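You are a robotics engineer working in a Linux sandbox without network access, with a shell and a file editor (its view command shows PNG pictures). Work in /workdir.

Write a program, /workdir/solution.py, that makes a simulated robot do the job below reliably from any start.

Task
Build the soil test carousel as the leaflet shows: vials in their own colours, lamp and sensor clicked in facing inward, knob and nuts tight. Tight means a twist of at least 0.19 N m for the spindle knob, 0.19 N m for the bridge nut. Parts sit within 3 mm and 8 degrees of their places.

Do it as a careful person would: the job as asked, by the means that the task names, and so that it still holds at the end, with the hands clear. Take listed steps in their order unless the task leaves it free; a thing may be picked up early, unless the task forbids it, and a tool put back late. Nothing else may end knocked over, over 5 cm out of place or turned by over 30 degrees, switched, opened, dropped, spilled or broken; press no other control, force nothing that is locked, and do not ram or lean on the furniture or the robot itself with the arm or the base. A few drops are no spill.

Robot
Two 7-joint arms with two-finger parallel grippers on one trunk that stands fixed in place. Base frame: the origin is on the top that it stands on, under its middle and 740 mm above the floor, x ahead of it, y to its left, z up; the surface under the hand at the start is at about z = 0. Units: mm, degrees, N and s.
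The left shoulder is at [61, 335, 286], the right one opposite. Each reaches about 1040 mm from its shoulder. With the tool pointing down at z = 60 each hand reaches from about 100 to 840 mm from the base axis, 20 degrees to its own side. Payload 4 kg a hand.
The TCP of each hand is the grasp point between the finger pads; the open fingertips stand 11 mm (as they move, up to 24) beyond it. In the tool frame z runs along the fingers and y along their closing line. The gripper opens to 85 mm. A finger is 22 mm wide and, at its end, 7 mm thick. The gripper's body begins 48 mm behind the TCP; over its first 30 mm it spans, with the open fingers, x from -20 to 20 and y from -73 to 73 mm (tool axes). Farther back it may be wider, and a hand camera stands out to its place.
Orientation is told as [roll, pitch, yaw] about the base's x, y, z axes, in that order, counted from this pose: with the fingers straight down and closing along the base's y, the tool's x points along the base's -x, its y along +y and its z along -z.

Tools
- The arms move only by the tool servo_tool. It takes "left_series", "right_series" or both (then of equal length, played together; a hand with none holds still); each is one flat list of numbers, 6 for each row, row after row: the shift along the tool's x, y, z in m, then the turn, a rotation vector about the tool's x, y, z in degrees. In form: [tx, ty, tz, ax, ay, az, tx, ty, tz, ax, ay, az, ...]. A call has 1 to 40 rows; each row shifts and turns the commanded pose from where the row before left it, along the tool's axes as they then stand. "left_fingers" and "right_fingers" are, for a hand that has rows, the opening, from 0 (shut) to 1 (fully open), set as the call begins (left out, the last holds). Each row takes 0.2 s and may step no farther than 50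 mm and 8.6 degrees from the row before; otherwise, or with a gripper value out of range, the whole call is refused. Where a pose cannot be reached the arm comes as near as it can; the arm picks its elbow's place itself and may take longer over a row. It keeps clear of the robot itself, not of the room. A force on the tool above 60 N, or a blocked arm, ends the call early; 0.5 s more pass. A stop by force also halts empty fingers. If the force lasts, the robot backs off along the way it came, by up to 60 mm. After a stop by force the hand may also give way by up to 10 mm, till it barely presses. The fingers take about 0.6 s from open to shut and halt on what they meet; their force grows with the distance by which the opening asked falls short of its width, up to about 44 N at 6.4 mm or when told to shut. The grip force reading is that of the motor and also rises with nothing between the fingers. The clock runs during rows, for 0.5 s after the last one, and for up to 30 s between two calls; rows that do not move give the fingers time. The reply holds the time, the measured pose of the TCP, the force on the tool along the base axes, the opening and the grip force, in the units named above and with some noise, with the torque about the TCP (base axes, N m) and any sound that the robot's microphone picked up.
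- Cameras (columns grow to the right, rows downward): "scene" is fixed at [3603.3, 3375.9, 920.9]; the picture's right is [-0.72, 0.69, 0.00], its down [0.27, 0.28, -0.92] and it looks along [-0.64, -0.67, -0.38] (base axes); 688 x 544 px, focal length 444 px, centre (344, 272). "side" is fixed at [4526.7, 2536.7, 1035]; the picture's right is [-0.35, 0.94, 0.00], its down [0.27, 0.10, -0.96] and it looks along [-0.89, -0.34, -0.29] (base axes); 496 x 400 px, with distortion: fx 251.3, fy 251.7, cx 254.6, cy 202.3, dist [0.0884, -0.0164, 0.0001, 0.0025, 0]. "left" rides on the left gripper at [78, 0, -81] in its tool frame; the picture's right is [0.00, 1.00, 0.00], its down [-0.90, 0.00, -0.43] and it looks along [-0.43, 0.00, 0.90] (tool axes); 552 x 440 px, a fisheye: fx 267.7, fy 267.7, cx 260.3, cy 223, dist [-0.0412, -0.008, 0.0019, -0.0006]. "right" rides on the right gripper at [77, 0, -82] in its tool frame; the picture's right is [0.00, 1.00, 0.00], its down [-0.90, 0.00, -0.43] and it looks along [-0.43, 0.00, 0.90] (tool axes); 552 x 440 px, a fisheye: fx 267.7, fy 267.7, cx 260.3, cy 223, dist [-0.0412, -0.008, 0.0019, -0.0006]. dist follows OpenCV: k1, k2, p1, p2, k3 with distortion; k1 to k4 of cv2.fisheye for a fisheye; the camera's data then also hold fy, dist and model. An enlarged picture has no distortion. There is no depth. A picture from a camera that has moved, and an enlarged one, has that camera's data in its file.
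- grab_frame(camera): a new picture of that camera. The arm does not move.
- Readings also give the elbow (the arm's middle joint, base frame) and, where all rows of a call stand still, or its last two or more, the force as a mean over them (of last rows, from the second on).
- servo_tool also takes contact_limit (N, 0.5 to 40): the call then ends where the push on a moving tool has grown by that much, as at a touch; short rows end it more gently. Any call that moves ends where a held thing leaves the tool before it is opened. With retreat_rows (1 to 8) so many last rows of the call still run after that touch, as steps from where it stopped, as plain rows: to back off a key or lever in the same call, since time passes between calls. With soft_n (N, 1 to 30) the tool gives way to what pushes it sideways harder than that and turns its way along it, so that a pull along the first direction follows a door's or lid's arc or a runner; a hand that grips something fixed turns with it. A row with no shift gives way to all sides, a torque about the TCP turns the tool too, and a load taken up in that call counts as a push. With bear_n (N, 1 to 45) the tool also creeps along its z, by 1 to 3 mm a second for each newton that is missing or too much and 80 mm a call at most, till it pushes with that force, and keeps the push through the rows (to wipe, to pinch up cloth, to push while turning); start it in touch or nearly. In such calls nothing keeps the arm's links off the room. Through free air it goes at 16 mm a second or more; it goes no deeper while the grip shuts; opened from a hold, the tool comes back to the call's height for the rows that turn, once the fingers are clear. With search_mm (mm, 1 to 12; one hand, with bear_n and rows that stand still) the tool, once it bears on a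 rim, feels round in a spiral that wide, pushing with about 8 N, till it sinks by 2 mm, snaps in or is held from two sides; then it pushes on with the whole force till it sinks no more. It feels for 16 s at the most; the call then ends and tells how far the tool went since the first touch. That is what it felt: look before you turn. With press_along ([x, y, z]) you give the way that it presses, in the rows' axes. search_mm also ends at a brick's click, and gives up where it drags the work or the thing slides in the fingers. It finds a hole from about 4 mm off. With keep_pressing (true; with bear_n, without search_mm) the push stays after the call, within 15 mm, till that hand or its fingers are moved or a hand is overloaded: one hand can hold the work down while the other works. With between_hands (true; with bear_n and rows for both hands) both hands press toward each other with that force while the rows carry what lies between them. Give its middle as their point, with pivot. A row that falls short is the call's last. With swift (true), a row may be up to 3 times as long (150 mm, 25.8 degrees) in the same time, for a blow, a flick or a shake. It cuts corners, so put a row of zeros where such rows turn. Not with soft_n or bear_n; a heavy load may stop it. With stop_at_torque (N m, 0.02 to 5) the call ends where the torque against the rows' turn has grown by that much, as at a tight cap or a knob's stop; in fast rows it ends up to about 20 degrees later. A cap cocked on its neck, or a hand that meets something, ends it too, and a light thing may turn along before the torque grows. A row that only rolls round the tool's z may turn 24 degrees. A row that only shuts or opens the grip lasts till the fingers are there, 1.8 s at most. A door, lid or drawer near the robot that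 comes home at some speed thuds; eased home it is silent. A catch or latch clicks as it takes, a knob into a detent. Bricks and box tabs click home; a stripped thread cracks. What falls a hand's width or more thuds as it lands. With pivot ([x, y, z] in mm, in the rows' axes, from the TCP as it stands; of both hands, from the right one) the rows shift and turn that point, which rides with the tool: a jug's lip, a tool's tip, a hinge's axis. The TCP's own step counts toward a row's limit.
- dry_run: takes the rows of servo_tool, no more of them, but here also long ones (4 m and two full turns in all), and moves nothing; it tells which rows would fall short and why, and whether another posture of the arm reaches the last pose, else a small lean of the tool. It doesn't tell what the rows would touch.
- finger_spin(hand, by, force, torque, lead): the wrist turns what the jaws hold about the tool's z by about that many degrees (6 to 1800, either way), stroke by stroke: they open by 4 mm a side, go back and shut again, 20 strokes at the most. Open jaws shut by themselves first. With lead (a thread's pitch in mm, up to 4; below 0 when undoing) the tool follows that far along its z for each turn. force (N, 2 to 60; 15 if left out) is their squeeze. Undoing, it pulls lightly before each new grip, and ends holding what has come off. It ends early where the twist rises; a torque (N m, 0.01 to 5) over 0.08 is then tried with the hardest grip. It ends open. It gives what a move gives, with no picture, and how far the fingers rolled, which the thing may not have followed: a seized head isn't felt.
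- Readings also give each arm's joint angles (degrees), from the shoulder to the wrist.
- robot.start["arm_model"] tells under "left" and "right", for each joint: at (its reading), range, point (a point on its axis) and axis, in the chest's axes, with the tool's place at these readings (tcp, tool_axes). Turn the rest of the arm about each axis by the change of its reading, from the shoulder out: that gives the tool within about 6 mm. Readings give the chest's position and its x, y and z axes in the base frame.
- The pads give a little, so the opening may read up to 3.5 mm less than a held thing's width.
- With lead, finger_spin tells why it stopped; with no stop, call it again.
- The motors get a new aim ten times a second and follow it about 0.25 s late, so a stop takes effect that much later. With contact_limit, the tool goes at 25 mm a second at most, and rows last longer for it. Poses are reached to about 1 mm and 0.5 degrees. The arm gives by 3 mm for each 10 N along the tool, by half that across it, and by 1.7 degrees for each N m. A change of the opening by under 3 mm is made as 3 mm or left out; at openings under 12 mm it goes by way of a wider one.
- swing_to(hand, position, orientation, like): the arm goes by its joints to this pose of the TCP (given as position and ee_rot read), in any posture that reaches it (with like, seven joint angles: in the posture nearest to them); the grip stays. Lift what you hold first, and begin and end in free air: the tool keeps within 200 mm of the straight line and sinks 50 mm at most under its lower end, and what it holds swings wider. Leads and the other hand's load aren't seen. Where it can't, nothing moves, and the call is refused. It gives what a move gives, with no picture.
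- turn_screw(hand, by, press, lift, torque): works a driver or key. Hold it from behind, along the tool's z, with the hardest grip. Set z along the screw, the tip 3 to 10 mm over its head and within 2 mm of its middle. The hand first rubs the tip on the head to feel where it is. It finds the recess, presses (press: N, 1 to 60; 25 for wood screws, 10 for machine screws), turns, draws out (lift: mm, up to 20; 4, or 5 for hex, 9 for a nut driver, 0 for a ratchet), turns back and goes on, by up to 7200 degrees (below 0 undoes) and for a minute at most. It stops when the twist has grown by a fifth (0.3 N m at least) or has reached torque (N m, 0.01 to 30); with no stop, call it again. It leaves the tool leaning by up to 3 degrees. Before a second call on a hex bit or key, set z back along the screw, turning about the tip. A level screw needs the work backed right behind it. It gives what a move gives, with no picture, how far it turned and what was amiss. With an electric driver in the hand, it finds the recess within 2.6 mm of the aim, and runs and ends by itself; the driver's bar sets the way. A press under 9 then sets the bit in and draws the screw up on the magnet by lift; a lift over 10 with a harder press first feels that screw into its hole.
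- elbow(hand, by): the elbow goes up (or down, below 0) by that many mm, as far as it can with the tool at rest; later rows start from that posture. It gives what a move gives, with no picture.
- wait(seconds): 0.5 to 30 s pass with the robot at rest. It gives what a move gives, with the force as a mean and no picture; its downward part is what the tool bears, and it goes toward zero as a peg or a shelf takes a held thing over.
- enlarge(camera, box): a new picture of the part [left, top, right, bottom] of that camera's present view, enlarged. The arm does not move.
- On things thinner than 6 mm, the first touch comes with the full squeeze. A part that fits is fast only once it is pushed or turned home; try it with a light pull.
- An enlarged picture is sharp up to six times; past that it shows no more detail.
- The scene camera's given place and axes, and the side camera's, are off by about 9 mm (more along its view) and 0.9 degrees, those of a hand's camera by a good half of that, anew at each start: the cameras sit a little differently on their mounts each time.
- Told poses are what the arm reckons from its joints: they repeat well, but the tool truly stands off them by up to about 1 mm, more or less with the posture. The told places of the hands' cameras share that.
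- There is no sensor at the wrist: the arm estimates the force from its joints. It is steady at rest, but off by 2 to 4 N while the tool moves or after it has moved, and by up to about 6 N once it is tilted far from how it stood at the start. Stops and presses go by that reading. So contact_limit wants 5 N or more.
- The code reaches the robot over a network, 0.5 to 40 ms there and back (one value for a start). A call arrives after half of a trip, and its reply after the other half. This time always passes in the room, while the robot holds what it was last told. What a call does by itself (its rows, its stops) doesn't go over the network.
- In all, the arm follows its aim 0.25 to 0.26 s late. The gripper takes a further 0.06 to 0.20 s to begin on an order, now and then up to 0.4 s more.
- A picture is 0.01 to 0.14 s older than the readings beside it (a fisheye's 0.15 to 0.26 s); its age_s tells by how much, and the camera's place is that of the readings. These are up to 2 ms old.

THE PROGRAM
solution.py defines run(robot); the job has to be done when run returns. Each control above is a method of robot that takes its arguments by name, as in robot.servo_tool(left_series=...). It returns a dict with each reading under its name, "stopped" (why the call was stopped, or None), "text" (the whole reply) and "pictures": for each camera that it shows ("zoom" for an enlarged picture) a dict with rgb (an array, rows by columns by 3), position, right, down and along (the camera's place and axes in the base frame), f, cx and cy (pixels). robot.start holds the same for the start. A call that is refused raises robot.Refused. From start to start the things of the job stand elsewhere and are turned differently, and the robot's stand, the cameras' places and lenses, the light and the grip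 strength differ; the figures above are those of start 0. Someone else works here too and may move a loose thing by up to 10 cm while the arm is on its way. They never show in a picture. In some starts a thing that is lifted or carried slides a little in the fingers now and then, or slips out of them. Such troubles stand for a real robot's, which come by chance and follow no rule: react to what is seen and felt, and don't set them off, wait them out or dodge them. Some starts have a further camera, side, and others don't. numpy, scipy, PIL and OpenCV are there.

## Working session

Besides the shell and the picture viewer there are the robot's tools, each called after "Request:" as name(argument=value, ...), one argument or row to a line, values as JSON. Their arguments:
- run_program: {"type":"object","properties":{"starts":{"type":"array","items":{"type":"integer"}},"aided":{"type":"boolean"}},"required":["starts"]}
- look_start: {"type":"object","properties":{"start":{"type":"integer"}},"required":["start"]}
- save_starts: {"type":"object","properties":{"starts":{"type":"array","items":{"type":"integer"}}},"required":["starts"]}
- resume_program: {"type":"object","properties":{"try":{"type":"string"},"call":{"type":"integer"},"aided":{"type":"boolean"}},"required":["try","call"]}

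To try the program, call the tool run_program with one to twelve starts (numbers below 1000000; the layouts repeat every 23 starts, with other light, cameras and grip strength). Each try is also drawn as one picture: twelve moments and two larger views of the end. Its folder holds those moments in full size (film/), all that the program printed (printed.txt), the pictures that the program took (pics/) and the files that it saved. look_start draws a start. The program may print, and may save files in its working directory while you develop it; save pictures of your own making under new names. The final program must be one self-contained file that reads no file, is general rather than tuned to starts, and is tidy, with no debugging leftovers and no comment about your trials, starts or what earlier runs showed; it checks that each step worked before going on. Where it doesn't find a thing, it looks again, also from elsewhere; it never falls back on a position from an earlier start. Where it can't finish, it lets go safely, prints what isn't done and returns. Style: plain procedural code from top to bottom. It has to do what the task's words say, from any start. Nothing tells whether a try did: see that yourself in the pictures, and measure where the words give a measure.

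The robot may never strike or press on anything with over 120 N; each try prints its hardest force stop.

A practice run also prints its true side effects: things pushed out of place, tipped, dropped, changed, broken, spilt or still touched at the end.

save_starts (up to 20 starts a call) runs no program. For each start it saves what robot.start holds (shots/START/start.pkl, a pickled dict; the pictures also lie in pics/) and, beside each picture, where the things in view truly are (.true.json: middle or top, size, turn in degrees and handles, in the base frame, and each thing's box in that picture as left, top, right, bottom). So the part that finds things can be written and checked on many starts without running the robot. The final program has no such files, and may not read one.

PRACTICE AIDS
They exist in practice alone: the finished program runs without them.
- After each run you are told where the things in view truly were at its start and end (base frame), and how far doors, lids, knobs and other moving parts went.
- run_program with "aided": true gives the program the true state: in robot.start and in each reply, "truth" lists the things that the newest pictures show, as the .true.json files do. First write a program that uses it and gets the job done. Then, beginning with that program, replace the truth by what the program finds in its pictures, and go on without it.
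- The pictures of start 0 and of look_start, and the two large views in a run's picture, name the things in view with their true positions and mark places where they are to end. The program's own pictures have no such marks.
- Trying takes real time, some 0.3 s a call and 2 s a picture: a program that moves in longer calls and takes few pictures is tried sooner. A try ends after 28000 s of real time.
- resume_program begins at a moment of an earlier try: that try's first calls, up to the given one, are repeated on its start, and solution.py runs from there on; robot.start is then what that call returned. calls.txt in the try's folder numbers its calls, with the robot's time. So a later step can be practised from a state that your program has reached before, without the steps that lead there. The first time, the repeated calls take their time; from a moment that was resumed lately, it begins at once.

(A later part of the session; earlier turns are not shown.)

```bash
cd /workdir && cat src/p8*.py; cat dev/hook.py
```

```text
# ---------------------------------------------------------------- taking

def holding(hand, width):
    return -4 < reading(hand, 'width') - width < 3


def bar(hand, pose):
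    """Notes that the arm could not take up a pose."""
    state[hand]['barred'].append(pose)


def lift_bars():
    for hand in HANDS:
        state[hand]['barred'].clear()


def feel_way(hand, goal, step, limit):
    """Moves toward the goal until the tool meets something; gives the distance that is left."""
    left = np.inf
    for _ in range(8):
        glide(hand, [goal], step, contact_limit=limit)
        before, left = left, apart(goal, told(hand))[0]
        if not state['reply']['stopped'] or left > before - 0.7:
            break
    return left


def let_go(hand, width):
    """Opens the fingers a little and draws the hand up."""
    glide(hand, [], opening=min(OPEN, max(width + NARROW, reading(hand, 'width'))), rest=4)
    state[hand]['load'] = []
    glide(hand, [backed_off(state[hand]['aim'], 25)], 8)


def drift_of(hand, name):
    """How far from its known place the hand over a part sees it; None where it does not see it."""
    form = shapes[name]
    view = snap(hand, centre_of(name), form['radius'] + 12)
    seen, borne, count = fitted(form, places[name], [view], scene(name, 'surroundings'), slack=(2, 2, 0.1, 0.5, 0.5, 1))
    drift = carried(seen, form['centre']) - centre_of(name)
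    return drift * [1, 1, 0] if borne > 0.35 * count and length(drift) < 3.5 else None


def reach_for(move):
    """Brings the open fingers round a part; tells whether they are."""
    hand, name, tool = move['hand'], move['name'], move['tool']
    top = carried(places[name], shapes[name]['corners'])[:, 2].max()
    tips = carried(backed_off(tool, 25), hand_shape(move['opening'])['fingers'])[:, 2].min()
    over = shift(z=max(0, top + 20 - tips)) @ backed_off(tool, 25)
    if not travel(hand, over, move['opening'], onward=[tool]):
        bar(hand, tool)
        return False
    drift = drift_of(hand, name)
    if drift is None:
        before, drift = places[name], np.zeros(3)
        if not find_again(name) or moved(name, before) or not travel(hand, over, move['opening']):
            return False
    tool = shift(*drift) @ tool
    if feel_way(hand, backed_off(tool, 25), 10, 10) > 3 or feel_way(hand, tool, 4, 8) > 3:
        glide(hand, [backed_off(state[hand]['aim'], 25)], 8)
        bar(hand, tool)
        find_again(name)
        return False
    settle(hand, tool, [0, 0, tip_of(move['width'])])
    return True


def close_on(move):
    """Shuts the fingers on a part; where they do not hold it as meant, lets go and looks."""
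    hand = move['hand']
    glide(hand, [], opening=0, rest=5)
    if holding(hand, move['width']):
        return True
    let_go(hand, move['opening'] - NARROW)
    find_again(move['name'])
    return False


def slid_fit(form, pose, view, swing):
    """The best fit for a part that may have slid between the pads, and swung by up to that angle."""
    tool = view['tool']
    pads = tool @ shift(z=tip_of(view['opening']) - 10)
    asides, outs = (np.arange(-4.5, 5, 1.5), range(-4, 13, 4)) if swing < 45 else (range(-14, 15, 2), range(-8, 25, 4))

    def merit(fit):
        slide, angle = apart(pads, fit[0] @ inverse(pose) @ pads)
        return fit[1] - 0.3 * fit[2] - (16 * slide + 4.8 * angle) / swing

    starts = []
    for angle in range(-swing, swing + 1, 4):
        swung = pads @ turn(angle * Y) @ inverse(pads) @ pose
        edges = visible_edges(view, form, swung, [])
        for x, z in itertools.product(asides, outs) if len(edges[0]) else ():
            start = shift(*tool[:3, :3] @ [x, 0, z]) @ swung
            _, _, misses, strengths, _ = edge_misses(view, start, edges, 1.5)
            starts.append((start, np.sqrt(strengths) @ np.exp(-misses ** 2), len(misses)))
    firm = fitted(form, pose, [view], [], (2, 1.5, 1, 0.7), (0.5, 0.2, 0.15, 0.3, 0.5, 0.3), tool)
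    slid = max([firm] + [fitted(form, start[0], [view], [], (1.5, 1, 0.7, 0.7), (2, 0.2, 2, 0.3, 3, 0.3), tool)
                         for start in sorted(starts, key=merit)[-swing // 4:]], key=merit)
    return slid if merit(slid) > merit(firm) + 2 + 0.03 * firm[2] else firm


def measured_grasp(hand, name, grasp):
    """How the hand really holds a part, and whether its picture bears that out."""
    form, tool = shapes[name], told(hand)
    pose = tool @ inverse(grasp)
    view = snap(hand, carried(pose, form['centre']), form['radius'] + 15)
    seen, borne, count = slid_fit(form, pose, view, 32)
    if borne < 0.33 * count:
        wide = slid_fit(form, pose, view, 96)
        if wide[1] > 0.4 * wide[2]:
            seen, borne, count = wide
    return inverse(seen) @ tool, borne >= 0.25 * count


# ---------------------------------------------------------------- putting

TIGHT = 0.3      # N m
FIRM_PUSH = 50   # N
PROBES = 1.7 * np.array([(0, 0), (1, 0), (-1, 0), (0, 1), (0, -1), (2, 0), (-2, 0),
                         (1, 1), (-1, 1), (-1, -1), (1, -1), (3, 0), (-3, 0)])


def seen_goal(hand, name, grasp, goal, rise):
    """The part's seat as the hand over it sees it; None where it does not see it."""
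    form, base = shapes[name], SEATS[name][0]
    view = snap(hand, goal[:3, 3] + (rise - 15) * Z / 2, form['radius'] + 45)
    others = [*scene(base, 'surroundings'), (form, told(hand) @ inverse(grasp))]
    seen, borne, count = fitted(shapes[base], places[base], [view], others, slack=(1.5, 1.5, 0.1, 0.02, 0.02, 0.3))
    return seen @ inverse(places[base]) @ goal if borne > 0.3 * count else None


def insert(hand, name, grasp, goal, rise):
    """Lowers a part into its seat, feeling round where it meets the rim; tells whether it went in."""
    form, foot = shapes[name], inverse(grasp)[:3, 3]
    tool, height, rim = goal @ grasp, rise - 10, rise - 15
    for probe in PROBES:
        aside = shift(*(tool[:3, :2] @ probe * [1, 1, 0]))
        glide(hand, [shift(z=height) @ aside @ tool], 6, rest=1)
        settle(hand, shift(z=height) @ aside @ tool, foot)
        feel_way(hand, shift(z=form['proud'] - 4 - height) @ state[hand]['aim'], 2, 7)
        height = carried(told(hand), foot)[2] - goal[2, 3]
        if height < form['proud'] + 1.6:
            return True
        if height < max(rim / 2, rim - 14):
            feel_way(hand, shift(z=-1 - height) @ state[hand]['aim'], 2, 12)
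            return True
        height += 3.5
        if feel_way(hand, shift(z=3.5) @ state[hand]['aim'], 2, 7) > 2.5:
            return True
    return feel_way(hand, shift(z=rise - height) @ state[hand]['aim'], 4, 7) > 3


def set_down(hand, name, grasp, goal, rise):
    """Lowers a part until it stands on the mat; tells whether it does."""
    tool = goal @ grasp
    glide(hand, [shift(z=rise) @ tool, shift(z=8) @ tool], 6, rest=1)
    if feel_way(hand, shift(z=-4) @ tool, 1, 5) < 10:
        return True
    bar(hand, tool)
    glide(hand, [shift(z=rise) @ tool], 6)
    return False


def tighten(hand, name):
    """Screws down what is between the fingers, until it twice in a row takes the whole twist."""
    firm = 0
    for _ in range(8):
        state['reply'] = state['robot'].finger_spin(hand=hand, by=1800, force=15, torque=TIGHT, lead=1.0)
        state[hand]['aim'] = told(hand)
        firm = firm + 1 if 'torque asked' in (state['reply']['stopped'] or '') else 0
        if firm == 2:
            fastened.add(name)
            return


def deliver(move):
    """Carries the part in the hand to its seat, or else to a rest, and lets it go there.

    Tells whether it stayed in the hand until then.
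    """
    hand, name, grasp, width = move['hand'], move['name'], move['grasp'], move['width']
    form, to_seat, searched = shapes[name], True, False
    for _ in range(10):
        goal, rise = move['goal'], move['rise']
        state[hand]['load'] = [carried(inverse(grasp), np.vstack([form['corners'], form['skin'][::5, 0]]))]
        arrived = travel(hand, shift(z=rise) @ goal @ grasp, onward=[goal @ grasp])
        glide(hand, [], rest=2)
        if reading(hand, 'width') < 4:
            state[hand]['load'] = []
            return False
        planned, (grasp, known) = grasp, measured_grasp(hand, name, grasp)
        slide, swing = apart(planned, grasp)
        if not arrived:
            bar(hand, goal @ planned)
        elif move['kind'] == 'seat' and not (known and holding(hand, width)):
            to_seat = False
        elif slide < 3 and swing < 3 and move['kind'] != 'seat':
            if set_down(hand, name, grasp, goal, rise):
                break
        elif slide < 3 and swing < 3:
            seen = seen_goal(hand, name, grasp, goal, rise)
            if seen is None and not searched:
                find_plate()
                searched = True
            elif insert(hand, name, grasp, goal if seen is None else seen, rise):
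                break
            else:
                to_seat = False
        move = best_goal(name, grasp[None], np.array([width]), {hand: np.zeros(1)}, height_maps(), to_seat) or move
    else:
        feel_way(hand, shift(z=-200) @ state[hand]['aim'], 3, 7)
    places[name] = told(hand) @ inverse(grasp)
    if form['screw'] and started(name):
        tighten(hand, name)
        places[name] = seat_of(name)
    let_go(hand, width)
    return True


def carry_out(move):
    """Takes a part, brings it to its goal and looks how it sits there."""
    hand, name = move['hand'], move['name']
    if not reach_for(move) or not close_on(move):
        return
    rise = max(25, clear_height(name, places.pop(name)) + 10)
    fastened.discard(name)
    glide(hand, [shift(z=rise) @ state[hand]['aim']], 6)
    if reading(hand, 'width') > 4 and deliver(move):
        lift_bars()
        find_again(name)
    else:
        find([name], told(hand)[:3, 3] * [1, 1, 0] + 20 * Z)


def press_home(name):
    """Pushes a part that has started in its seat all the way in, with the fingertips on its top."""
    form, rise = shapes[name], misfit(name)[2] + 12
    end = carried(seat_of(name), form['corners'].max(0) * Z) + tip_of(form['press']) * Z
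    poses = np.array([tool_pose(end, heading) for heading in range(0, 360, 15)])
    costs = np.array([burden(hand, poses, np.full(len(poses), form['press'] + NARROW), rise, height_maps(name))
                      + 0.3 * state[hand]['parked'] for hand in HANDS])
    side, number = divmod(costs.argmin(), len(poses))
    hand, over = HANDS[side], shift(z=rise) @ poses[number]
    if np.isinf(costs.min()) or not travel(hand, over, form['press'], onward=[poses[number]]):
        bar(hand, poses[number])
        return
    settle(hand, over)
    idle = reading(hand, 'ft_force')
    feel_way(hand, shift(z=-20) @ state[hand]['aim'], 2, 7)
    for _ in range(30):
        force = reading(hand, 'ft_force') - idle
        if force[2] > FIRM_PUSH or 'snap' in state['reply']['text']:
            fastened.add(name)
            break
        if told(hand)[2, 3] < end[2] - 3:
            break
        aside = 0.08 * force[:2] + 0.5 * (end - told(hand)[:3, 3])[:2]
        down = min(8, 1 + 0.25 * (FIRM_PUSH - force[2]))
        glide(hand, [shift(*aside, -down) @ state[hand]['aim']], 3, rest=2, loaded=True)
    glide(hand, [shift(z=-rise) @ over, over], 8)
    places[name] = seat_of(name)
    find_again(name)


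def retighten(name):
    """Screws down a part that stands loose on its thread."""
    move = best_move(name)
    if move and move['kind'] == 'seat' and reach_for(move):
        tighten(move['hand'], name)
        let_go(move['hand'], move['width'])
        places[name] = seat_of(name)
        find_again(name)


# ---------------------------------------------------------------- the steps

def misfit(name):
    """A part's pose, as like its seat as may be, and how far it is from that: aside, above and in angle."""
    form, seat = shapes[name], seat_of(name)
    pose = min(alikes(form, places[name]), key=lambda pose: apart(pose, seat)[1])
    offset = carried(pose, form['centre']) - carried(seat, form['centre'])
    return pose, length(offset[:2]), offset[2], unlike(form, pose, seat)


def started(name):
    """Whether a part that has to be screwed down or pressed home stands in its seat, ready for that."""
    _, aside, above, angle = misfit(name)
    return aside < 4 and -3 < above < shapes[name]['proud'] + 3 and angle < 10 and shapes[name]['proud'] > 0


def sits(name):
    _, aside, above, angle = misfit(name)
    return aside < 2.8 and abs(above) < 2.2 and angle < 6 and (name in fastened or not shapes[name]['proud'])


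def next_move(names):
    """The easiest move for one of the parts, or else one that takes a neighbour out of the way."""
    moves = []
    for name in names:
        moves += filter(None, [best_move(name)])
        if moves and moves[-1]['cost'] < 1:
            break
    if moves:
        return min(moves, key=lambda move: move['cost'])
    loose = [name for name in places if name in SEATS and name not in built and name != names[0]]
    loose = sorted((length(centre_of(name) - centre_of(names[0])) - shapes[name]['radius'], name) for name in loose)
    near = [name for distance, name in loose if distance < 110]
    near.sort(key=lambda name: best_move(names[0], without=[name]) is None)
    return next(filter(None, (best_move(name, to_seat=False) for name in near)), None)


def do_step(names):
    """Seats the parts of one step of the leaflet; tells whether all of them sit."""
    stuck = 0
    for _ in range(18 + 4 * len(names)):
        if not find(names):
            return False
        for name in names:
            if name not in built and sits(name):
                places[name] = misfit(name)[0]
                built.add(name)
                print(f'The {name} sits.')
        left = [name for name in names if name not in built]
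        if not left:
            return True
        loose = next(filter(started, left), None)
        if loose:
            (retighten if shapes[loose]['screw'] else press_home)(loose)
        elif move := next_move(left):
            carry_out(move)
        elif stuck < 3:
            stuck += 1
            lift_bars()
            find_again(left[0])
        else:
            break
    return False


# ================================================================ development hooks
import pickle, time, os, traceback
LOG = open('log.txt', 'w', buffering=1)
CALLS = [0]
np.set_printoptions(suppress=True, linewidth=200, precision=2)
def log(*a): print(f"[{CALLS[0]} {state['reply']['time_s']:.0f}s]", *a, file=LOG)
def kit(p):
    q = inverse(places['plate']) @ p
    return f"({q[0,3]:.1f},{q[1,3]:.1f},{q[2,3]:.1f} t{angle_between(q[:3,2],Z):.1f})"
class Spy:
    def __init__(self, robot): self.robot = robot; self.start = robot.start; self.Refused = robot.Refused
    def __getattr__(self, tool):
        def call(**kw):
            rep = getattr(self.robot, tool)(**kw)
            CALLS[0] += 1
            if tool == 'dry_run':
                if 'fall short' in rep['text']: log('DRY', rep['text'][:300].replace('\n', ' | '))
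            elif tool == 'swing_to': log('SWING', kw['hand'], rep[kw['hand'] + '_joint angles'], rep['stopped'])
            elif tool in ('servo_tool', 'finger_spin'):
                h = kw.get('hand') or ('left' if 'left_series' in kw else 'right')
                opt = {k: v for k, v in kw.items() if 'series' not in k and k not in ('press_along', 'hand') and 'fingers' not in k}
                extra = [l for l in rep['text'].split('\n') if 'joints allow' not in l and 'stops so far' not in l and not l.startswith(('stopped', 'left_', 'right_', 'chest', 'time_s'))]
                if opt or extra or who2() == 'press_home' or rep['stopped'] or kw.get(h + '_fingers') == 0:
                    p = inverse(places['plate']) @ [*rep[h + '_position'], 1] if 'plate' in places else [0, 0, 0]
                    log('   ', h[0], opt, np.round(p[:3], 1), rep[h + '_ee_rot'], 'F', rep[h + '_ft_force'], 'w', rep[h + '_width'], (rep['stopped'] or '')[:110].replace('the force on the tool changed by as much as was asked; the commanded pose now l', 'F~'), ' | '.join(extra)[:300])
            return rep
        return call
def spy(name, after=None, before=None):
    inner = globals()[name]
    def outer(*a, **k):
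        if before: before(*a, **k)
        r = inner(*a, **k)
        if after: after(r, *a, **k)
        return r
    globals()[name] = outer
def lean_of(p): return round(float(angle_between(p[:3, 2], -Z)))
def who():
    import sys
    f = sys._getframe(3)
    return f.f_code.co_name
def who2():
    import sys
    return sys._getframe(3).f_code.co_name
def keep(view, tag, **more):
    os.makedirs('views', exist_ok=True)
    pickle.dump(dict(view={k: v for k, v in view.items() if k not in ('smooth', 'cells', 'known', 'covered', 'rgb')}, rgb=cv2.imencode('.png', view['rgb'])[1], places=dict(places), **more), open(f'views/{view.get("call", 0):04d}_{tag}.pkl', 'wb'))
def after_fit(r, form, pose, views, *a, **k):
    w = who()
    if w == 'settle_kit': log('  kit fit', f'{r[1]:.0f}/{r[2]:.0f}')
    if w in ('drift_of', 'seen_goal', 'follow_plate'):
        d = carried(r[0], form['centre']) - carried(pose, form['centre'])
        ax = views[0]['tool'][:3, :3]
        log('  fit', w, f'{r[1]:.0f}/{r[2]:.0f}', 'd', (d @ ax if w != 'follow_plate' else d).round(2), 'rot', (turn_of(r[0] @ inverse(pose)) @ ax).round(1))
        if w != 'follow_plate': keep(views[0], w, pose=pose, name=next(n for n in shapes if shapes[n] is form))
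LAST = [None]
def after_grasp(r, hand, name, grasp):
    r, known = r
    if not known: log('  UNKNOWN grasp BAR')
    v = LAST[0]; pads = shift(z=tip_of(v['opening']) - 10); q = inverse(pads) @ inverse(r) @ grasp @ pads
    _, b, c = fitted(shapes[name], v['tool'] @ inverse(r), [v], [], (0.7,), (0.01,) * 6)
    log(f'  grasp {name} {b:.0f}/{c:.0f} x{q[0,3]:.1f} y{q[1,3]:.1f} z{q[2,3]:.1f} a{turn_of(q)[1]:.1f}')
    keep(v, 'measured_grasp', pose=v['tool'] @ inverse(grasp), name=name)
def after_snap(v, *a, **k): v['call'] = CALLS[0]; LAST[0] = v
def after_search(r, name, centres, views, hint=None):
    log('  search', name, len(views), 'None' if r[0] is None else kit(r[0]), np.round(r[1], 2), round(r[2], 1))
    if hint is not None:
        for v in views: keep(v, 'examine', pose=hint, name=name, found=r[0])
def checkpoint(move):
    os.makedirs('states', exist_ok=True)
    pickle.dump(dict(places=dict(places), built=set(built), fastened=set(fastened), arms={h: {k: state[h][k] for k in ('mount', 'aim', 'parked', 'barred')} for h in HANDS}), open(f'states/{CALLS[0]}.pkl', 'wb'))
    g = move['grasp']
    log('MOVE', move['name'], move['hand'], move['kind'], f"cost {move['cost']:.1f} lean {lean_of(move['tool'])}/{lean_of(move['goal'] @ g)} w{move['width']}/{move['opening']} grasp {g[:3,3].round(1)} from {kit(places[move['name']])} to {kit(move['goal'])} cpu {time.process_time():.0f}")
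def after_kit(r):
    pickle.dump({h: {k: state[h][k] for k in ('lens', 'colours')} for h in HANDS}, open('cameras.pkl', 'wb'))
    for h in HANDS: log('mount', h, state[h]['mount'][:3, 3], turn_of(state[h]['mount']))
    log('plate', places['plate'][:3, 3], turn_of(places['plate']), 'board', places['board'][:3, 3])
spy('measured_grasp', after_grasp); spy('press_home', None, lambda name: log('PRESS', name)); spy('retighten', None, lambda name: log('RETIGHTEN', name)); spy('seen_goal', lambda r, *a: log('  goal', 'UNSEEN' if r is None else kit(r))); spy('find_plate', lambda r: log('FIND plate', places['plate'][:3, 3])); spy('fitted', after_fit); spy('snap', after_snap); spy('search', after_search); spy('carry_out', None, checkpoint); spy('find_kit', after_kit)
spy('insert', lambda r, hand, name, grasp, goal, rise: log('  insert', name, r, kit(told(hand) @ inverse(grasp))))
spy('misfit', lambda r, name: r[1] < 15 and who() == 'sits' and log('  misfit', name, np.round(r[1:], 1)))
spy('kit_guess', lambda r, v: log('guess', r[0][:2, 3], turn_of(r[0])[2], round(r[1], 2)))
spy('bar', lambda r, hand, pose: log('  BAR', hand, kit(pose)))
spy('find', None, lambda names, near=None: any(n not in places for n in names) and log('FIND', [n for n in names if n not in places][:3], near))
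real_run = run
real_build = build
def build():
    try: real_build()
    except Exception:
        log(traceback.format_exc()); real_print(traceback.format_exc()[-600:]); raise
real_print = print
def print(*a, **k):
    if 'file' in k: real_print(*a, **k)
    else:
        log(*a)
        if not str(a[0]).endswith('sits.'): real_print(*a)
def run(robot):
    try:
        if RESUME: resumed(Spy(robot))
        else: real_run(Spy(robot))
    except Exception:
        log(traceback.format_exc()); real_print(traceback.format_exc()[-600:])
    real_print('calls', CALLS[0], 'time', state['reply']['time_s'], 'cpu', round(time.process_time()), 'MB', __import__('resource').getrusage(0).ru_maxrss // 1024)
def restore(robot):
    folder, call = RESUME[:2]
    CALLS[0] = call
    S = pickle.load(open(f'{folder}/states/{call}.pkl', 'rb')); C = pickle.load(open(f'{RESUME[2] if len(RESUME) > 2 else folder}/cameras.pkl', 'rb'))
    real_view = view_of
    globals()['view_of'] = lambda *a: None
    robot.start = dict(robot.start, pictures=dict(left=0, right=0))
    prepare(robot)
    globals()['view_of'] = real_view
    for h in HANDS: state[h].update(C[h]); state[h].update(S['arms'][h]); state[h].setdefault('balked', 0); state[h]['load'] = []
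    places.update(S['places']); built.update(S['built']); fastened.update(S.get('fastened', built))
def resumed(robot):
    restore(robot)
    for step in STEPS:
        if not do_step(step) or UNTIL in step: break
    for hand in HANDS: park(hand)
RESUME = None
UNTIL = None
```

```bash
cd /workdir && cat dev/show.sh; dev/show.sh 023_start86 470 540 | cut -c1-260
```

```text
#!/bin/bash
# show.sh folder from to
awk -v a=$2 -v b=$3 '{n=substr($1,2)+0} n>=a && n<=b' /workdir/runs/$1/log.txt | grep -v DRY | sed -E "s/\{'contact_limit': ([0-9]+)\}/L\1/; s/stopped in row ([0-9]+) \((left|right) hand\): (F~|the force on the tool changed).*/STOP\1/; s/ +/ /g; s/\{'by.*'lead': 1.0\}/spin/" | cut -c1-${4:-170}
[473 906s] fit follow_plate 80/139 d [-0.18 -0.66 -0. ] rot [-0. -0. 0.1]
[473 906s] search blue vial 2 (20.6,-34.1,41.4 t0.0) [0.18 0.66] 62.3
[473 906s] misfit blue vial [ 0.7 -0.5 0. ]
[473 906s] The blue vial sits.
[473 906s] MOVE purple vial left upright cost 5.5 lean 45/45 w18/33 grasp [-15.8 0. 37.8] from (-135.7,366.9,10.1 t89.6) to (19.4,-250.3,10.4 t0.0) cpu 93
[477 918s] fit drift_of 67/134 d [ 2.41 -1.17 -2.2 ] rot [-0.2 0.9 -0.3]
[478 918s] l L10 [-137. 407.9 50.8] [-0.4, -44.5, -88.9] F [1.2, 0.7, 0.8] w 33.2 
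[479 919s] l L8 [-136.9 407.9 26.5] [-0.4, -44.6, -88.9] F [1.2, 0.8, 3.3] w 33.2 
[484 924s] l {} [-137.2 408.1 25.9] [-0.4, -44.5, -88.9] F [1.2, 0.7, 2.2] w 17.6 
[489 936s] grasp purple vial 45/64 x-0.5 y0.3 z4.7 a3.1
[493 941s] grasp purple vial 44/64 x-0.1 y-0.2 z0.0 a-0.0
[495 943s] l L5 [ 3.7 -241.2 54.2] [0.3, 42.0, 150.0] F [-0.2, -0.2, 1.8] w 17.6 STOP13
[496 946s] l L5 [ 3.7 -241.2 54.2] [0.3, 42.0, 150.0] F [-0.1, -0.2, 2.0] w 17.6 STOP6
[507 968s] search purple vial 2 (15.7,-249.1,10.5 t0.0) [0.6 0.67] 61.3
[507 968s] MOVE purple vial right seat cost 0.6 lean 0/0 w18/33 grasp [ 0. 0. 51.4] from (15.7,-249.1,10.5 t0.0) to (-19.1,-33.7,42.0 t0.0) cpu 98
[510 971s] fit drift_of 93/141 d [-0.75 -0. -0.02] rot [-0.1 0. 0. ]
[511 971s] r L10 [ 15.2 -248.8 87.6] [-0.2, -0.1, 163.9] F [0.9, 0.4, 1.3] w 32.8 
[512 973s] r L8 [ 15.5 -248.9 62.5] [-0.2, -0.1, 163.9] F [-0.8, -0.2, 2.0] w 32.8 
[516 977s] r {} [ 14.8 -248.9 61.6] [-0.2, 0.0, 164.4] F [-1.2, -0.5, 2.1] w 17.6 
[519 981s] r {} [ 15.3 -248.8 87.9] [-0.2, 0.0, 164.4] F [-0.9, -0.6, 0.6] w 0.0 stopped in row 1 (right hand): the force on the tool passed its limit at 60 N (the readin
[520 982s] FIND ['purple vial'] [ 553.7 -398. 20. ]
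[529 997s] search purple vial 3 (14.3,-255.2,19.4 t89.3) [0.86 0.81] 5.9
[535 1005s] search purple vial 2 (13.7,-255.3,20.1 t89.6) [0.85 0.75] 19.4
[535 1005s] MOVE purple vial right upright cost 5.8 lean 38/52 w18/33 grasp [17.7 0. 35.8] from (13.7,-255.3,20.1 t89.6) to (19.4,-250.3,10.4 t0.0) cpu 101
[538 1012s] fit drift_of 77/96 d [ 1.06 -0.02 0.72] rot [-0.1 -0.1 0.1]
[539 1012s] r L10 [ 4.9 -289. 62.5] [0.1, 37.4, -104.1] F [-1.2, -0.1, 1.7] w 33.2 
[540 1013s] r L8 [ 5.4 -288.6 37.7] [0.1, 37.4, -104.1] F [-1.0, 0.2, 2.3] w 33.2 
```

```bash
cd /workdir && dev/show.sh 023_start85 0 330 | cut -c1-230 | head -150
```

```text
[0 0s] guess [ 590. -202.] 0.0 0.72
[44 73s] kit fit 321/527
[44 73s] mount left [ 1.02 -0.83 3.65] [ 0.05 -0.18 -0.21]
[44 73s] mount right [-4.58 -4.42 8.73] [ 0.52 0.44 -0.19]
[44 73s] plate [ 587.87 -200.6 0.01] [-0. 0. -0.06] board [ 587.55 -200.55 -0.01]
[44 73s] FIND ['bearing', 'carousel', 'knob'] None
[74 115s] search carousel 10 (-50.7,-221.1,10.5 t0.0) [0.63 0.63] 261.4
[74 115s] search funnel 10 (113.8,397.5,-1.1 t0.0) [0.83 0.72] 105.2
[74 115s] search lamp 10 (9.9,-388.8,10.4 t90.6) [0.72 0.69] 35.3
[74 115s] search sensor 10 (168.9,181.5,18.6 t77.8) [0.71 0.71] 12.5
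[74 115s] search bridge 10 (-14.9,229.4,24.2 t0.0) [0.82 0.64] 309.7
[74 115s] search green vial 10 (-23.8,350.9,8.9 t0.0) [0.41 0.62] 114.7
[74 115s] search yellow vial 10 (-113.1,276.1,11.0 t0.0) [0.39 0.65] 105.7
[74 115s] search orange vial 10 (183.3,289.5,-2.9 t0.0) [0.42 0.66] 104.2
[74 115s] search red vial 10 (225.5,357.4,4.1 t87.2) [0.61 0.7 ] 38.3
[74 115s] search purple vial 10 (43.9,358.9,9.0 t0.0) [0.63 0.66] 111.6
[74 115s] search blue vial 10 (96.4,246.3,8.2 t0.0) [0.05 0.61] 119.7
[74 115s] search knob 10 (167.2,-67.1,7.2 t0.0) [0.78 0.8 ] 29.3
[74 115s] search bearing 10 (-116.2,-30.6,8.7 t0.0) [0.47 0.53] 127.5
[74 115s] search nut 1 10 (-90.6,401.9,-1.0 t0.0) [0.24 0.72] 25.6
[74 115s] search nut 2 10 (54.3,-290.0,8.5 t0.0) [0.25 0.72] 24.2
[74 115s] search spacer 1 10 (-89.6,316.0,91.2 t180.0) [0.3 0.63] 129.0
[74 115s] search spacer 2 10 (-89.1,-313.4,23.0 t0.0) [0.26 0.47] 120.6
[80 153s] search nut 1 2 (-90.3,400.2,-0.4 t0.0) [0.54 0.45] 34.6
[87 171s] search funnel 2 (114.8,395.9,0.4 t0.0) [0.91 0.77] 123.6
[93 178s] search red vial 2 (171.8,358.8,9.2 t89.9) [0.84 0.82] 37.8
[99 185s] search purple vial 2 (44.6,357.3,10.2 t0.0) [0.65 0.66] 69.0
[105 193s] search green vial 2 (-21.8,349.6,11.0 t0.0) [0.65 0.62] 60.4
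[111 201s] search spacer 1 2 (-88.0,315.1,92.3 t180.0) [0.37 0.58] 124.8
[117 209s] search orange vial 2 (183.6,287.8,0.4 t0.0) [0.56 0.66] 67.1
[123 218s] search yellow vial 2 (-111.2,275.1,10.8 t0.0) [0.49 0.66] 64.0
[129 226s] search blue vial 2 (97.0,245.1,10.7 t0.0) [0.33 0.62] 65.8
[135 234s] search bridge 2 (-13.2,227.7,25.3 t0.0) [0.91 0.61] 304.4
[141 242s] search sensor 2 (170.0,180.3,21.0 t77.1) [0.83 0.66] 19.6
[147 252s] search bearing 2 (-113.4,-32.1,11.0 t0.0) [0.68 0.59] 139.3
[155 272s] search knob 2 (167.3,-68.4,11.8 t0.0) [0.86 0.64] 49.1
[161 280s] search carousel 2 (-50.3,-221.2,11.0 t0.0) [0.8 0.72] 378.6
[167 289s] search nut 2 2 (55.3,-289.5,11.1 t0.0) [0.53 0.49] 33.9
[173 297s] search spacer 2 2 (-88.0,-314.2,91.2 t180.0) [0.35 0.59] 121.9
[179 306s] search lamp 2 (11.1,-388.0,12.7 t89.3) [0.79 0.59] 11.4
[179 306s] MOVE bearing right seat cost 0.9 lean 0/0 w33/48 grasp [ 0. 0. 25.4] from (-113.4,-32.1,11.0 t0.0) to (0.0,0.0,26.0 t0.0) cpu 53
[182 313s] fit drift_of 70/115 d [-0.67 -0.66 -0.06] rot [ 0.1 -0.3 0. ]
[183 313s] r L10 [-114.3 -31.7 61.6] [0.2, 0.0, -160.6] F [-0.4, -1.4, -0.9] w 48.3 
[184 314s] r L8 [-114.1 -31.4 36.1] [0.2, -0.1, -160.6] F [-0.9, 0.1, 0.0] w 48.3 
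[185 316s] r {} [-114.1 -31.4 36.2] [0.1, 0.0, -160.6] F [-0.9, 0.0, 0.4] w 33.6 
[190 324s] grasp bearing 60/117 x0.7 y0.2 z-0.0 a-0.1
[191 324s] fit seen_goal 78/164 d [0.29 1.13 0. ] rot [-0. 0. 0.]
[191 324s] goal (-1.1,-0.4,26.0 t0.0)
[194 327s] r L7 [ -0.9 0.6 105.6] [0.1, -0.1, 92.6] F [-2.3, -1.3, 3.3] w 33.6 
[194 330s] insert bearing True (-1.1,0.0,80.2 t0.3)
[203 340s] fit follow_plate 40/75 d [ 0.28 -0.09 -0. ] rot [-0. 0. 0.2]
[203 340s] search bearing 2 (-2.3,-1.6,92.3 t170.1) [0.21 0.44] 107.7
[203 340s] misfit bearing [ 3.2 54.3 9.9]
[203 340s] PRESS bearing
[206 344s] r L7 [ 0.6 -0.3 116.1] [0.3, 0.1, 180.0] F [-1.0, -0.7, -1.0] w 22.1 STOP9
[207 346s] r L7 [ 0.6 -0.2 116. ] [0.1, 0.0, 180.0] F [-0.5, -0.4, -0.1] w 22.1 STOP4
[208 348s] r {} [ 0.6 -0. 115.7] [0.1, 0.2, 179.9] F [-3.5, -2.2, 11.3] w 22.1 
[209 349s] r {} [ 0.5 0.3 108.6] [0.1, 0.3, 180.0] F [-3.3, -2.0, 14.2] w 22.1 
[210 351s] r {} [ 0.6 0.1 99.9] [0.1, 0.3, 179.9] F [-4.0, -0.5, 11.4] w 22.1 
[211 352s] r {} [ 0.5 0.2 92.9] [0.0, 0.4, 180.0] F [-2.8, -0.9, 11.9] w 22.1 
[212 354s] r {} [ 0.6 0.2 84.5] [0.0, 0.4, 180.0] F [-2.6, -0.7, 15.2] w 22.1 
[213 355s] r {} [ 0.5 0.3 76.7] [0.0, 0.5, 179.9] F [-2.5, -2.1, 13.4] w 22.1 
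[214 357s] r {} [ 1. 0.2 68. ] [0.0, 0.7, 179.9] F [0.9, -2.4, 13.0] w 22.1 
[215 358s] r {} [ 1.1 0.2 61.4] [-0.1, 0.7, 179.9] F [-2.0, -0.9, 14.3] w 22.1 
[216 360s] r {} [ 1.2 0.4 61.2] [-0.1, 0.7, 179.9] F [-4.7, -2.1, 27.7] w 22.7 
[217 361s] r {} [ 1.2 0.5 61.1] [-0.1, 0.7, 179.9] F [-7.2, -2.2, 37.6] w 22.7 
[218 363s] r {} [ 1.3 0.5 61.3] [-0.2, 0.8, 179.9] F [-6.1, -2.4, 43.4] w 20.8 
[219 364s] r {} [ 1.3 0.5 61.3] [-0.2, 0.8, 179.9] F [-7.8, -2.7, 48.3] w 20.8 
[220 365s] r {} [ 1.2 0.5 61.3] [-0.2, 1.0, 179.9] F [-6.2, -2.5, 49.1] w 20.8 
[221 366s] r {} [-0.5 -0. 63.5] [-0.2, -0.1, 179.9] F [-0.8, -0.4, -0.5] w 22.4 stopped in row 6 (right hand): the held thing left the tool; the commanded pose is now the
[228 375s] fit follow_plate 20/54 d [-0.18 0.01 0. ] rot [ 0. -0. -0.2]
[228 375s] search bearing 2 (-0.6,-0.0,23.4 t0.0) [0.16 0.55] 116.0
[228 375s] misfit bearing [ 0.6 -2.6 0. ]
[228 375s] PRESS bearing
[235 385s] r L7 [-0.7 -0. 61.4] [-0.1, -0.1, 179.9] F [-1.9, 0.1, 1.3] w 22.4 STOP9
[236 387s] r L7 [-0.5 -0.1 61.4] [-0.1, 0.0, 179.9] F [-1.5, -0.9, -0.2] w 22.4 STOP4
[237 388s] r {} [-0.4 -0. 61.2] [-0.1, 0.0, 179.9] F [-6.4, -2.2, 12.9] w 22.7 
[238 390s] r {} [ 0. 1.1 61.3] [-0.1, 0.0, -180.0] F [-10.9, -2.4, 26.9] w 20.0 
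[239 391s] r {} [ 0. 1.2 61.3] [-0.1, 0.2, -180.0] F [-13.2, -2.6, 37.8] w 20.0 
[240 393s] r {} [ 0. 1.2 61.3] [-0.1, 0.3, -180.0] F [-14.0, -2.2, 42.4] w 20.0 
[241 394s] r {} [ 0. 1.2 61.3] [-0.1, 0.3, -180.0] F [-14.8, -1.8, 47.2] w 20.0 
[242 395s] r {} [ 0. 1. 61.3] [-0.2, 0.6, -180.0] F [-13.2, -1.2, 49.1] w 20.0 
[243 396s] r {} [ 0. 0.9 61.3] [-0.3, 0.7, -180.0] F [-12.5, -0.3, 50.2] w 20.0 
[244 398s] r {} [ 0.6 0.4 68.2] [0.0, 0.0, -179.9] F [0.2, 0.2, -1.0] w 22.4 stopped in row 7 (right hand): the held thing left the tool; the commanded pose is now the me
[251 407s] fit follow_plate 20/52 d [0.15 0.11 0. ] rot [ 0. -0. -0.1]
[251 407s] search bearing 2 (-0.2,-0.2,22.8 t0.0) [0.12 0.53] 113.5
[251 407s] misfit bearing [ 0.3 -3.2 0. ]
[251 407s] MOVE bearing right seat cost 1.6 lean 0/0 w33/48 grasp [ 0. 0. 29.4] from (-0.2,-0.2,22.8 t0.0) to (0.0,0.0,26.0 t0.0) cpu 57
[254 415s] fit drift_of 38/84 d [-1.73 0.75 -0.03] rot [-0. -0.3 -0. ]
[255 415s] r L10 [-0.6 1.4 77.9] [0.0, -0.1, 89.7] F [-0.1, 0.0, -0.9] w 48.3 
[256 416s] r L8 [-0.6 1.4 51.5] [0.0, -0.2, 89.7] F [-0.9, -1.5, -0.5] w 48.3 
[260 420s] r {} [-0.4 1.3 52.8] [-0.1, -0.2, 89.7] F [1.0, 0.0, -0.7] w 33.9 
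[265 428s] grasp bearing 52/116 x1.5 y0.3 z-2.1 a-1.4
[266 428s] fit seen_goal 13/184 d [-0.65 -0.75 -0. ] rot [ 0. -0. 0.]
[266 428s] goal UNSEEN
[275 443s] fit follow_plate 44/541 d [-0.01 -0.27 -0. ] rot [ 0. 0. -0.]
[275 443s] FIND plate [ 588.13 -200.55 0.01]
[279 449s] grasp bearing 44/117 x-1.0 y-0.5 z0.1 a0.9
[280 449s] fit seen_goal 16/158 d [-0.63 -1.29 -0.02] rot [-0. -0. 0.1]
[280 449s] goal UNSEEN
[284 453s] r L7 [ 0.7 -0.6 104.9] [-0.3, 0.4, -98.1] F [-0.9, 0.1, -14.5] w 33.6 
[284 456s] insert bearing True (0.4,-0.1,77.5 t0.2)
[293 467s] fit follow_plate 8/60 d [ 0.49 -1.07 0. ] rot [-0. -0. 0.4]
[293 467s] search bearing 2 (-1.4,-0.0,81.3 t49.6) [0.02 0.22] 52.7
[296 470s] fit follow_plate 15/108 d [ 0.19 -1.23 -0. ] rot [-0. -0. 0.2]
[296 470s] search bearing 3 (-0.8,9.6,87.0 t124.4) [0. 0.19] 56.1
[302 478s] fit follow_plate 15/42 d [ 0.05 -0.69 -0. ] rot [ 0. -0. -0.]
[302 478s] search bearing 2 (-2.7,-0.9,43.4 t180.0) [0.08 0.52] 114.4
[302 478s] misfit bearing [2.8 5.4 0. ]
[302 478s] PRESS bearing
[309 485s] r L7 [ 0.7 0. 67.5] [0.1, 0.0, -179.8] F [-1.8, -0.1, -1.8] w 22.1 STOP9
[310 488s] r L7 [-0.3 -0.3 67.7] [0.1, 0.0, -179.8] F [-0.8, -0.3, -0.3] w 22.1 STOP4
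[311 489s] r {} [ 0.3 -0.2 67. ] [0.1, 0.0, -179.8] F [-4.8, -1.5, 12.2] w 22.1 
[312 490s] r {} [ 0.4 -0.1 61.2] [-0.1, 0.0, -179.8] F [-6.2, -1.4, 16.8] w 22.1 
[313 492s] r {} [ 0.4 0.2 61.1] [0.0, 0.1, -179.8] F [-10.0, -3.3, 30.1] w 22.7 
[314 494s] r {} [ 0.4 0.3 61.1] [0.1, 0.2, -179.8] F [-12.5, -3.4, 39.7] w 22.7 
[315 495s] r {} [ 0.6 0.3 61.3] [-0.1, 0.4, -180.0] F [-11.2, -1.7, 43.5] w 20.3 
[316 497s] r {} [ 0.6 0.3 61.3] [-0.2, 0.4, -179.9] F [-11.8, -1.3, 48.3] w 20.3 
[317 498s] r {} [ 0.6 0.3 61.3] [-0.1, 0.5, -179.9] F [-10.6, -1.1, 49.1] w 20.3 
[318 499s] r {} [ 0.5 0.3 61.3] [-0.1, 0.8, -179.9] F [-9.2, -0.9, 49.8] w 20.3 
[319 500s] r {} [ 0.5 -0.3 63.6] [-0.1, 0.0, 179.7] F [-1.3, 1.1, -0.9] w 22.4 stopped in row 6 (right hand): the held thing left the tool; the commanded pose is now the 
[326 509s] fit follow_plate 16/52 d [-0.6 -0.6 0. ] rot [-0. 0. 0.]
[326 509s] search bearing 2 (-0.2,0.0,23.7 t0.0) [0.14 0.55] 115.3
[326 509s] misfit bearing [ 0.2 -2.3 0. ]
[326 509s] PRESS bearing
[329 515s] r L7 [ 0. 0.1 61.5] [-0.1, 0.0, -179.8] F [-1.4, 0.7, 0.2] w 22.4 STOP9
[330 517s] r L7 [-0.1 0.1 61.5] [0.0, 0.1, -179.8] F [-1.1, -0.3, 0.0] w 22.4 STOP4
```

```bash
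cd /workdir && ls runs/023_start86; sed -n 514,524p runs/023_start86/calls.txt | cut -c1-400; grep -n "60 N" runs/023_start86/log.txt | cut -c1-600; ls runs/023_start86/film; grep -c "60 N" runs/02[0-3]_start*/log.txt
```

```text
calls.txt
cameras.pkl
film
film.png
log.txt
pics
printed.txt
solution.py
states
views
514 976.3 s servo_tool
515 977.3 s servo_tool
516 979.2 s servo_tool
517 980.7 s servo_tool
518 980.7 s dry_run
519 981.3 s servo_tool
520 982.2 s servo_tool
521 982.2 s dry_run
522 984.6 s servo_tool
523 984.6 s enlarge
524 984.6 s dry_run
208:[519 981s]     r {} [  15.3 -248.8   87.9] [-0.2, 0.0, 164.4] F [-0.9, -0.6, 0.6] w 0.0 stopped in row 1 (right hand): the force on the tool passed its limit at 60 N (the readings are from after the 
00_0s.png
01_49s.png
02_110s.png
03_189s.png
04_276s.png
05_382s.png
06_705s.png
07_967s.png
08_1192s.png
09_1393s.png
10_1749s.png
11_2042s.png
runs/020_start48/log.txt:0
runs/020_start55/log.txt:0
runs/020_start56/log.txt:0
runs/020_start58/log.txt:0
runs/020_start59/log.txt:0
runs/020_start60/log.txt:0
runs/021_start56/log.txt:0
runs/022_start73/log.txt:0
runs/022_start74/log.txt:0
runs/022_start76/log.txt:0
runs/022_start77/log.txt:0
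runs/022_start79/log.txt:0
runs/022_start82/log.txt:0
runs/023_start72/log.txt:0
runs/023_start80/log.txt:0
runs/023_start84/log.txt:0
runs/023_start85/log.txt:0
runs/023_start86/log.txt:1
runs/023_start87/log.txt:0
```

```bash
cd /workdir && dev/show.sh 023_start72 0 260 220 | head -90
```

```text
[0 0s] guess [476. -22.] 45.00000000000001 0.76
[44 74s] kit fit 318/537
[44 74s] mount left [ 7.7 0.4 -0.27] [-0.57 0.96 0.2 ]
[44 74s] mount right [2. 6.07 6.11] [-0.04 0.6 0.52]
[44 74s] plate [485.93 -8.49 0. ] [-0. 0. 45.17] board [485.82 -8.61 -0. ]
[44 74s] FIND ['bearing', 'carousel', 'knob'] None
[77 130s] search carousel 10 (-62.4,-184.8,10.6 t0.0) [0.68 0.65] 287.8
[77 130s] search funnel 10 (158.4,202.5,12.0 t0.0) [0.85 0.68] 60.2
[77 130s] search lamp 10 (87.6,-384.7,10.6 t89.7) [0.74 0.61] 31.8
[77 130s] search sensor 10 (31.4,139.4,26.3 t89.6) [0.75 0.68] 10.1
[77 130s] search bridge 10 (-12.7,228.2,32.8 t180.0) [0.85 0.66] 306.8
[77 130s] search green vial 10 (163.6,287.3,11.5 t0.0) [0.27 0.6 ] 102.4
[77 130s] search yellow vial 10 (-69.1,352.2,12.6 t0.0) [0.44 0.66] 91.5
[77 130s] search orange vial 10 (-79.4,141.4,12.5 t0.0) [0.42 0.65] 91.1
[77 130s] search red vial 10 (61.8,329.3,12.2 t0.0) [0.72 0.68] 116.1
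[77 130s] search purple vial 10 (95.5,371.9,0.7 t0.0) [0.57 0.63] 116.7
[77 130s] search blue vial 10 (-85.3,402.5,0.5 t0.0) [0.21 0.63] 83.6
[77 130s] search knob 10 (-38.6,-341.7,8.8 t0.0) [0.6 0.75] 22.4
[77 130s] search bearing 10 (182.7,69.5,5.9 t21.1) [0.35 0.5 ] 119.6
[77 130s] search nut 1 10 (-58.4,206.2,11.4 t0.0) [0.44 0.63] 29.4
[77 130s] search nut 2 10 (37.8,-399.5,-1.4 t0.0) [0.17 0.71] 128.3
[77 130s] search spacer 1 10 (-90.2,606.5,67.9 t144.8) [0.44 0. ] 122.1
[77 130s] search spacer 2 10 (-123.7,590.5,9.5 t0.0) [0.31 0. ] 113.5
[83 168s] search blue vial 2 (-84.7,402.1,-0.5 t0.0) [0.54 0.62] 71.6
[89 177s] search purple vial 2 (95.3,371.2,-0.9 t0.0) [0.7 0.65] 65.4
[95 186s] search yellow vial 2 (-69.1,352.5,10.7 t0.0) [0.55 0.66] 73.1
[101 195s] search red vial 2 (61.2,328.8,10.4 t0.0) [0.81 0.69] 67.1
[107 202s] search green vial 2 (163.9,286.4,10.3 t0.0) [0.64 0.66] 66.7
[113 210s] search bridge 2 (-13.0,227.6,32.9 t180.0) [0.86 0.65] 321.0
[119 218s] search nut 1 2 (-58.7,206.3,11.7 t0.0) [0.7 0.48] 32.2
[125 227s] search funnel 2 (158.4,201.2,11.0 t0.0) [0.96 0.77] 111.0
[131 236s] search sensor 2 (31.1,139.0,26.3 t90.0) [0.83 0.66] 21.9
[137 244s] search orange vial 2 (-80.2,141.1,10.6 t0.0) [0.73 0.68] 66.1
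[143 252s] search bearing 2 (182.9,67.4,6.6 t23.3) [0.4 0.59] 129.2
[149 261s] search carousel 2 (-63.9,-185.1,11.1 t0.0) [0.79 0.71] 320.7
[157 280s] search knob 2 (-39.3,-340.7,12.4 t0.0) [0.81 0.63] 133.7
[163 287s] search nut 2 2 (36.9,-398.8,0.6 t0.0) [0.44 0.46] 114.5
[169 295s] search lamp 2 (86.6,-384.8,12.2 t89.6) [0.78 0.58] 15.0
[255 422s] search spacer 1 28 (-104.6,573.4,-6.1 t0.0) [-10.33 0.63] -308.5
[255 422s] search spacer 2 28 (-167.5,575.6,118.7 t122.3) [0.33 0.22] 57.0
[255 422s] MOVE bearing left seat cost 1.1 lean 23/0 w33/48 grasp [ 0. 0. 25.4] from (182.9,67.4,6.6 t23.3) to (0.0,0.0,26.0 t0.0) cpu 58
[258 432s] fit drift_of 73/114 d [-0.6 1.01 0.26] rot [ 0.1 -0.2 0.2]
[259 432s] l L10 [192.5 68.9 55.1] [6.5, -22.5, -152.1] F [0.8, 0.7, -0.5] w 48.3 
[260 433s] l L8 [191.7 67. 30.3] [6.5, -22.5, -152.1] F [1.8, 0.5, -0.1] w 48.3 
```

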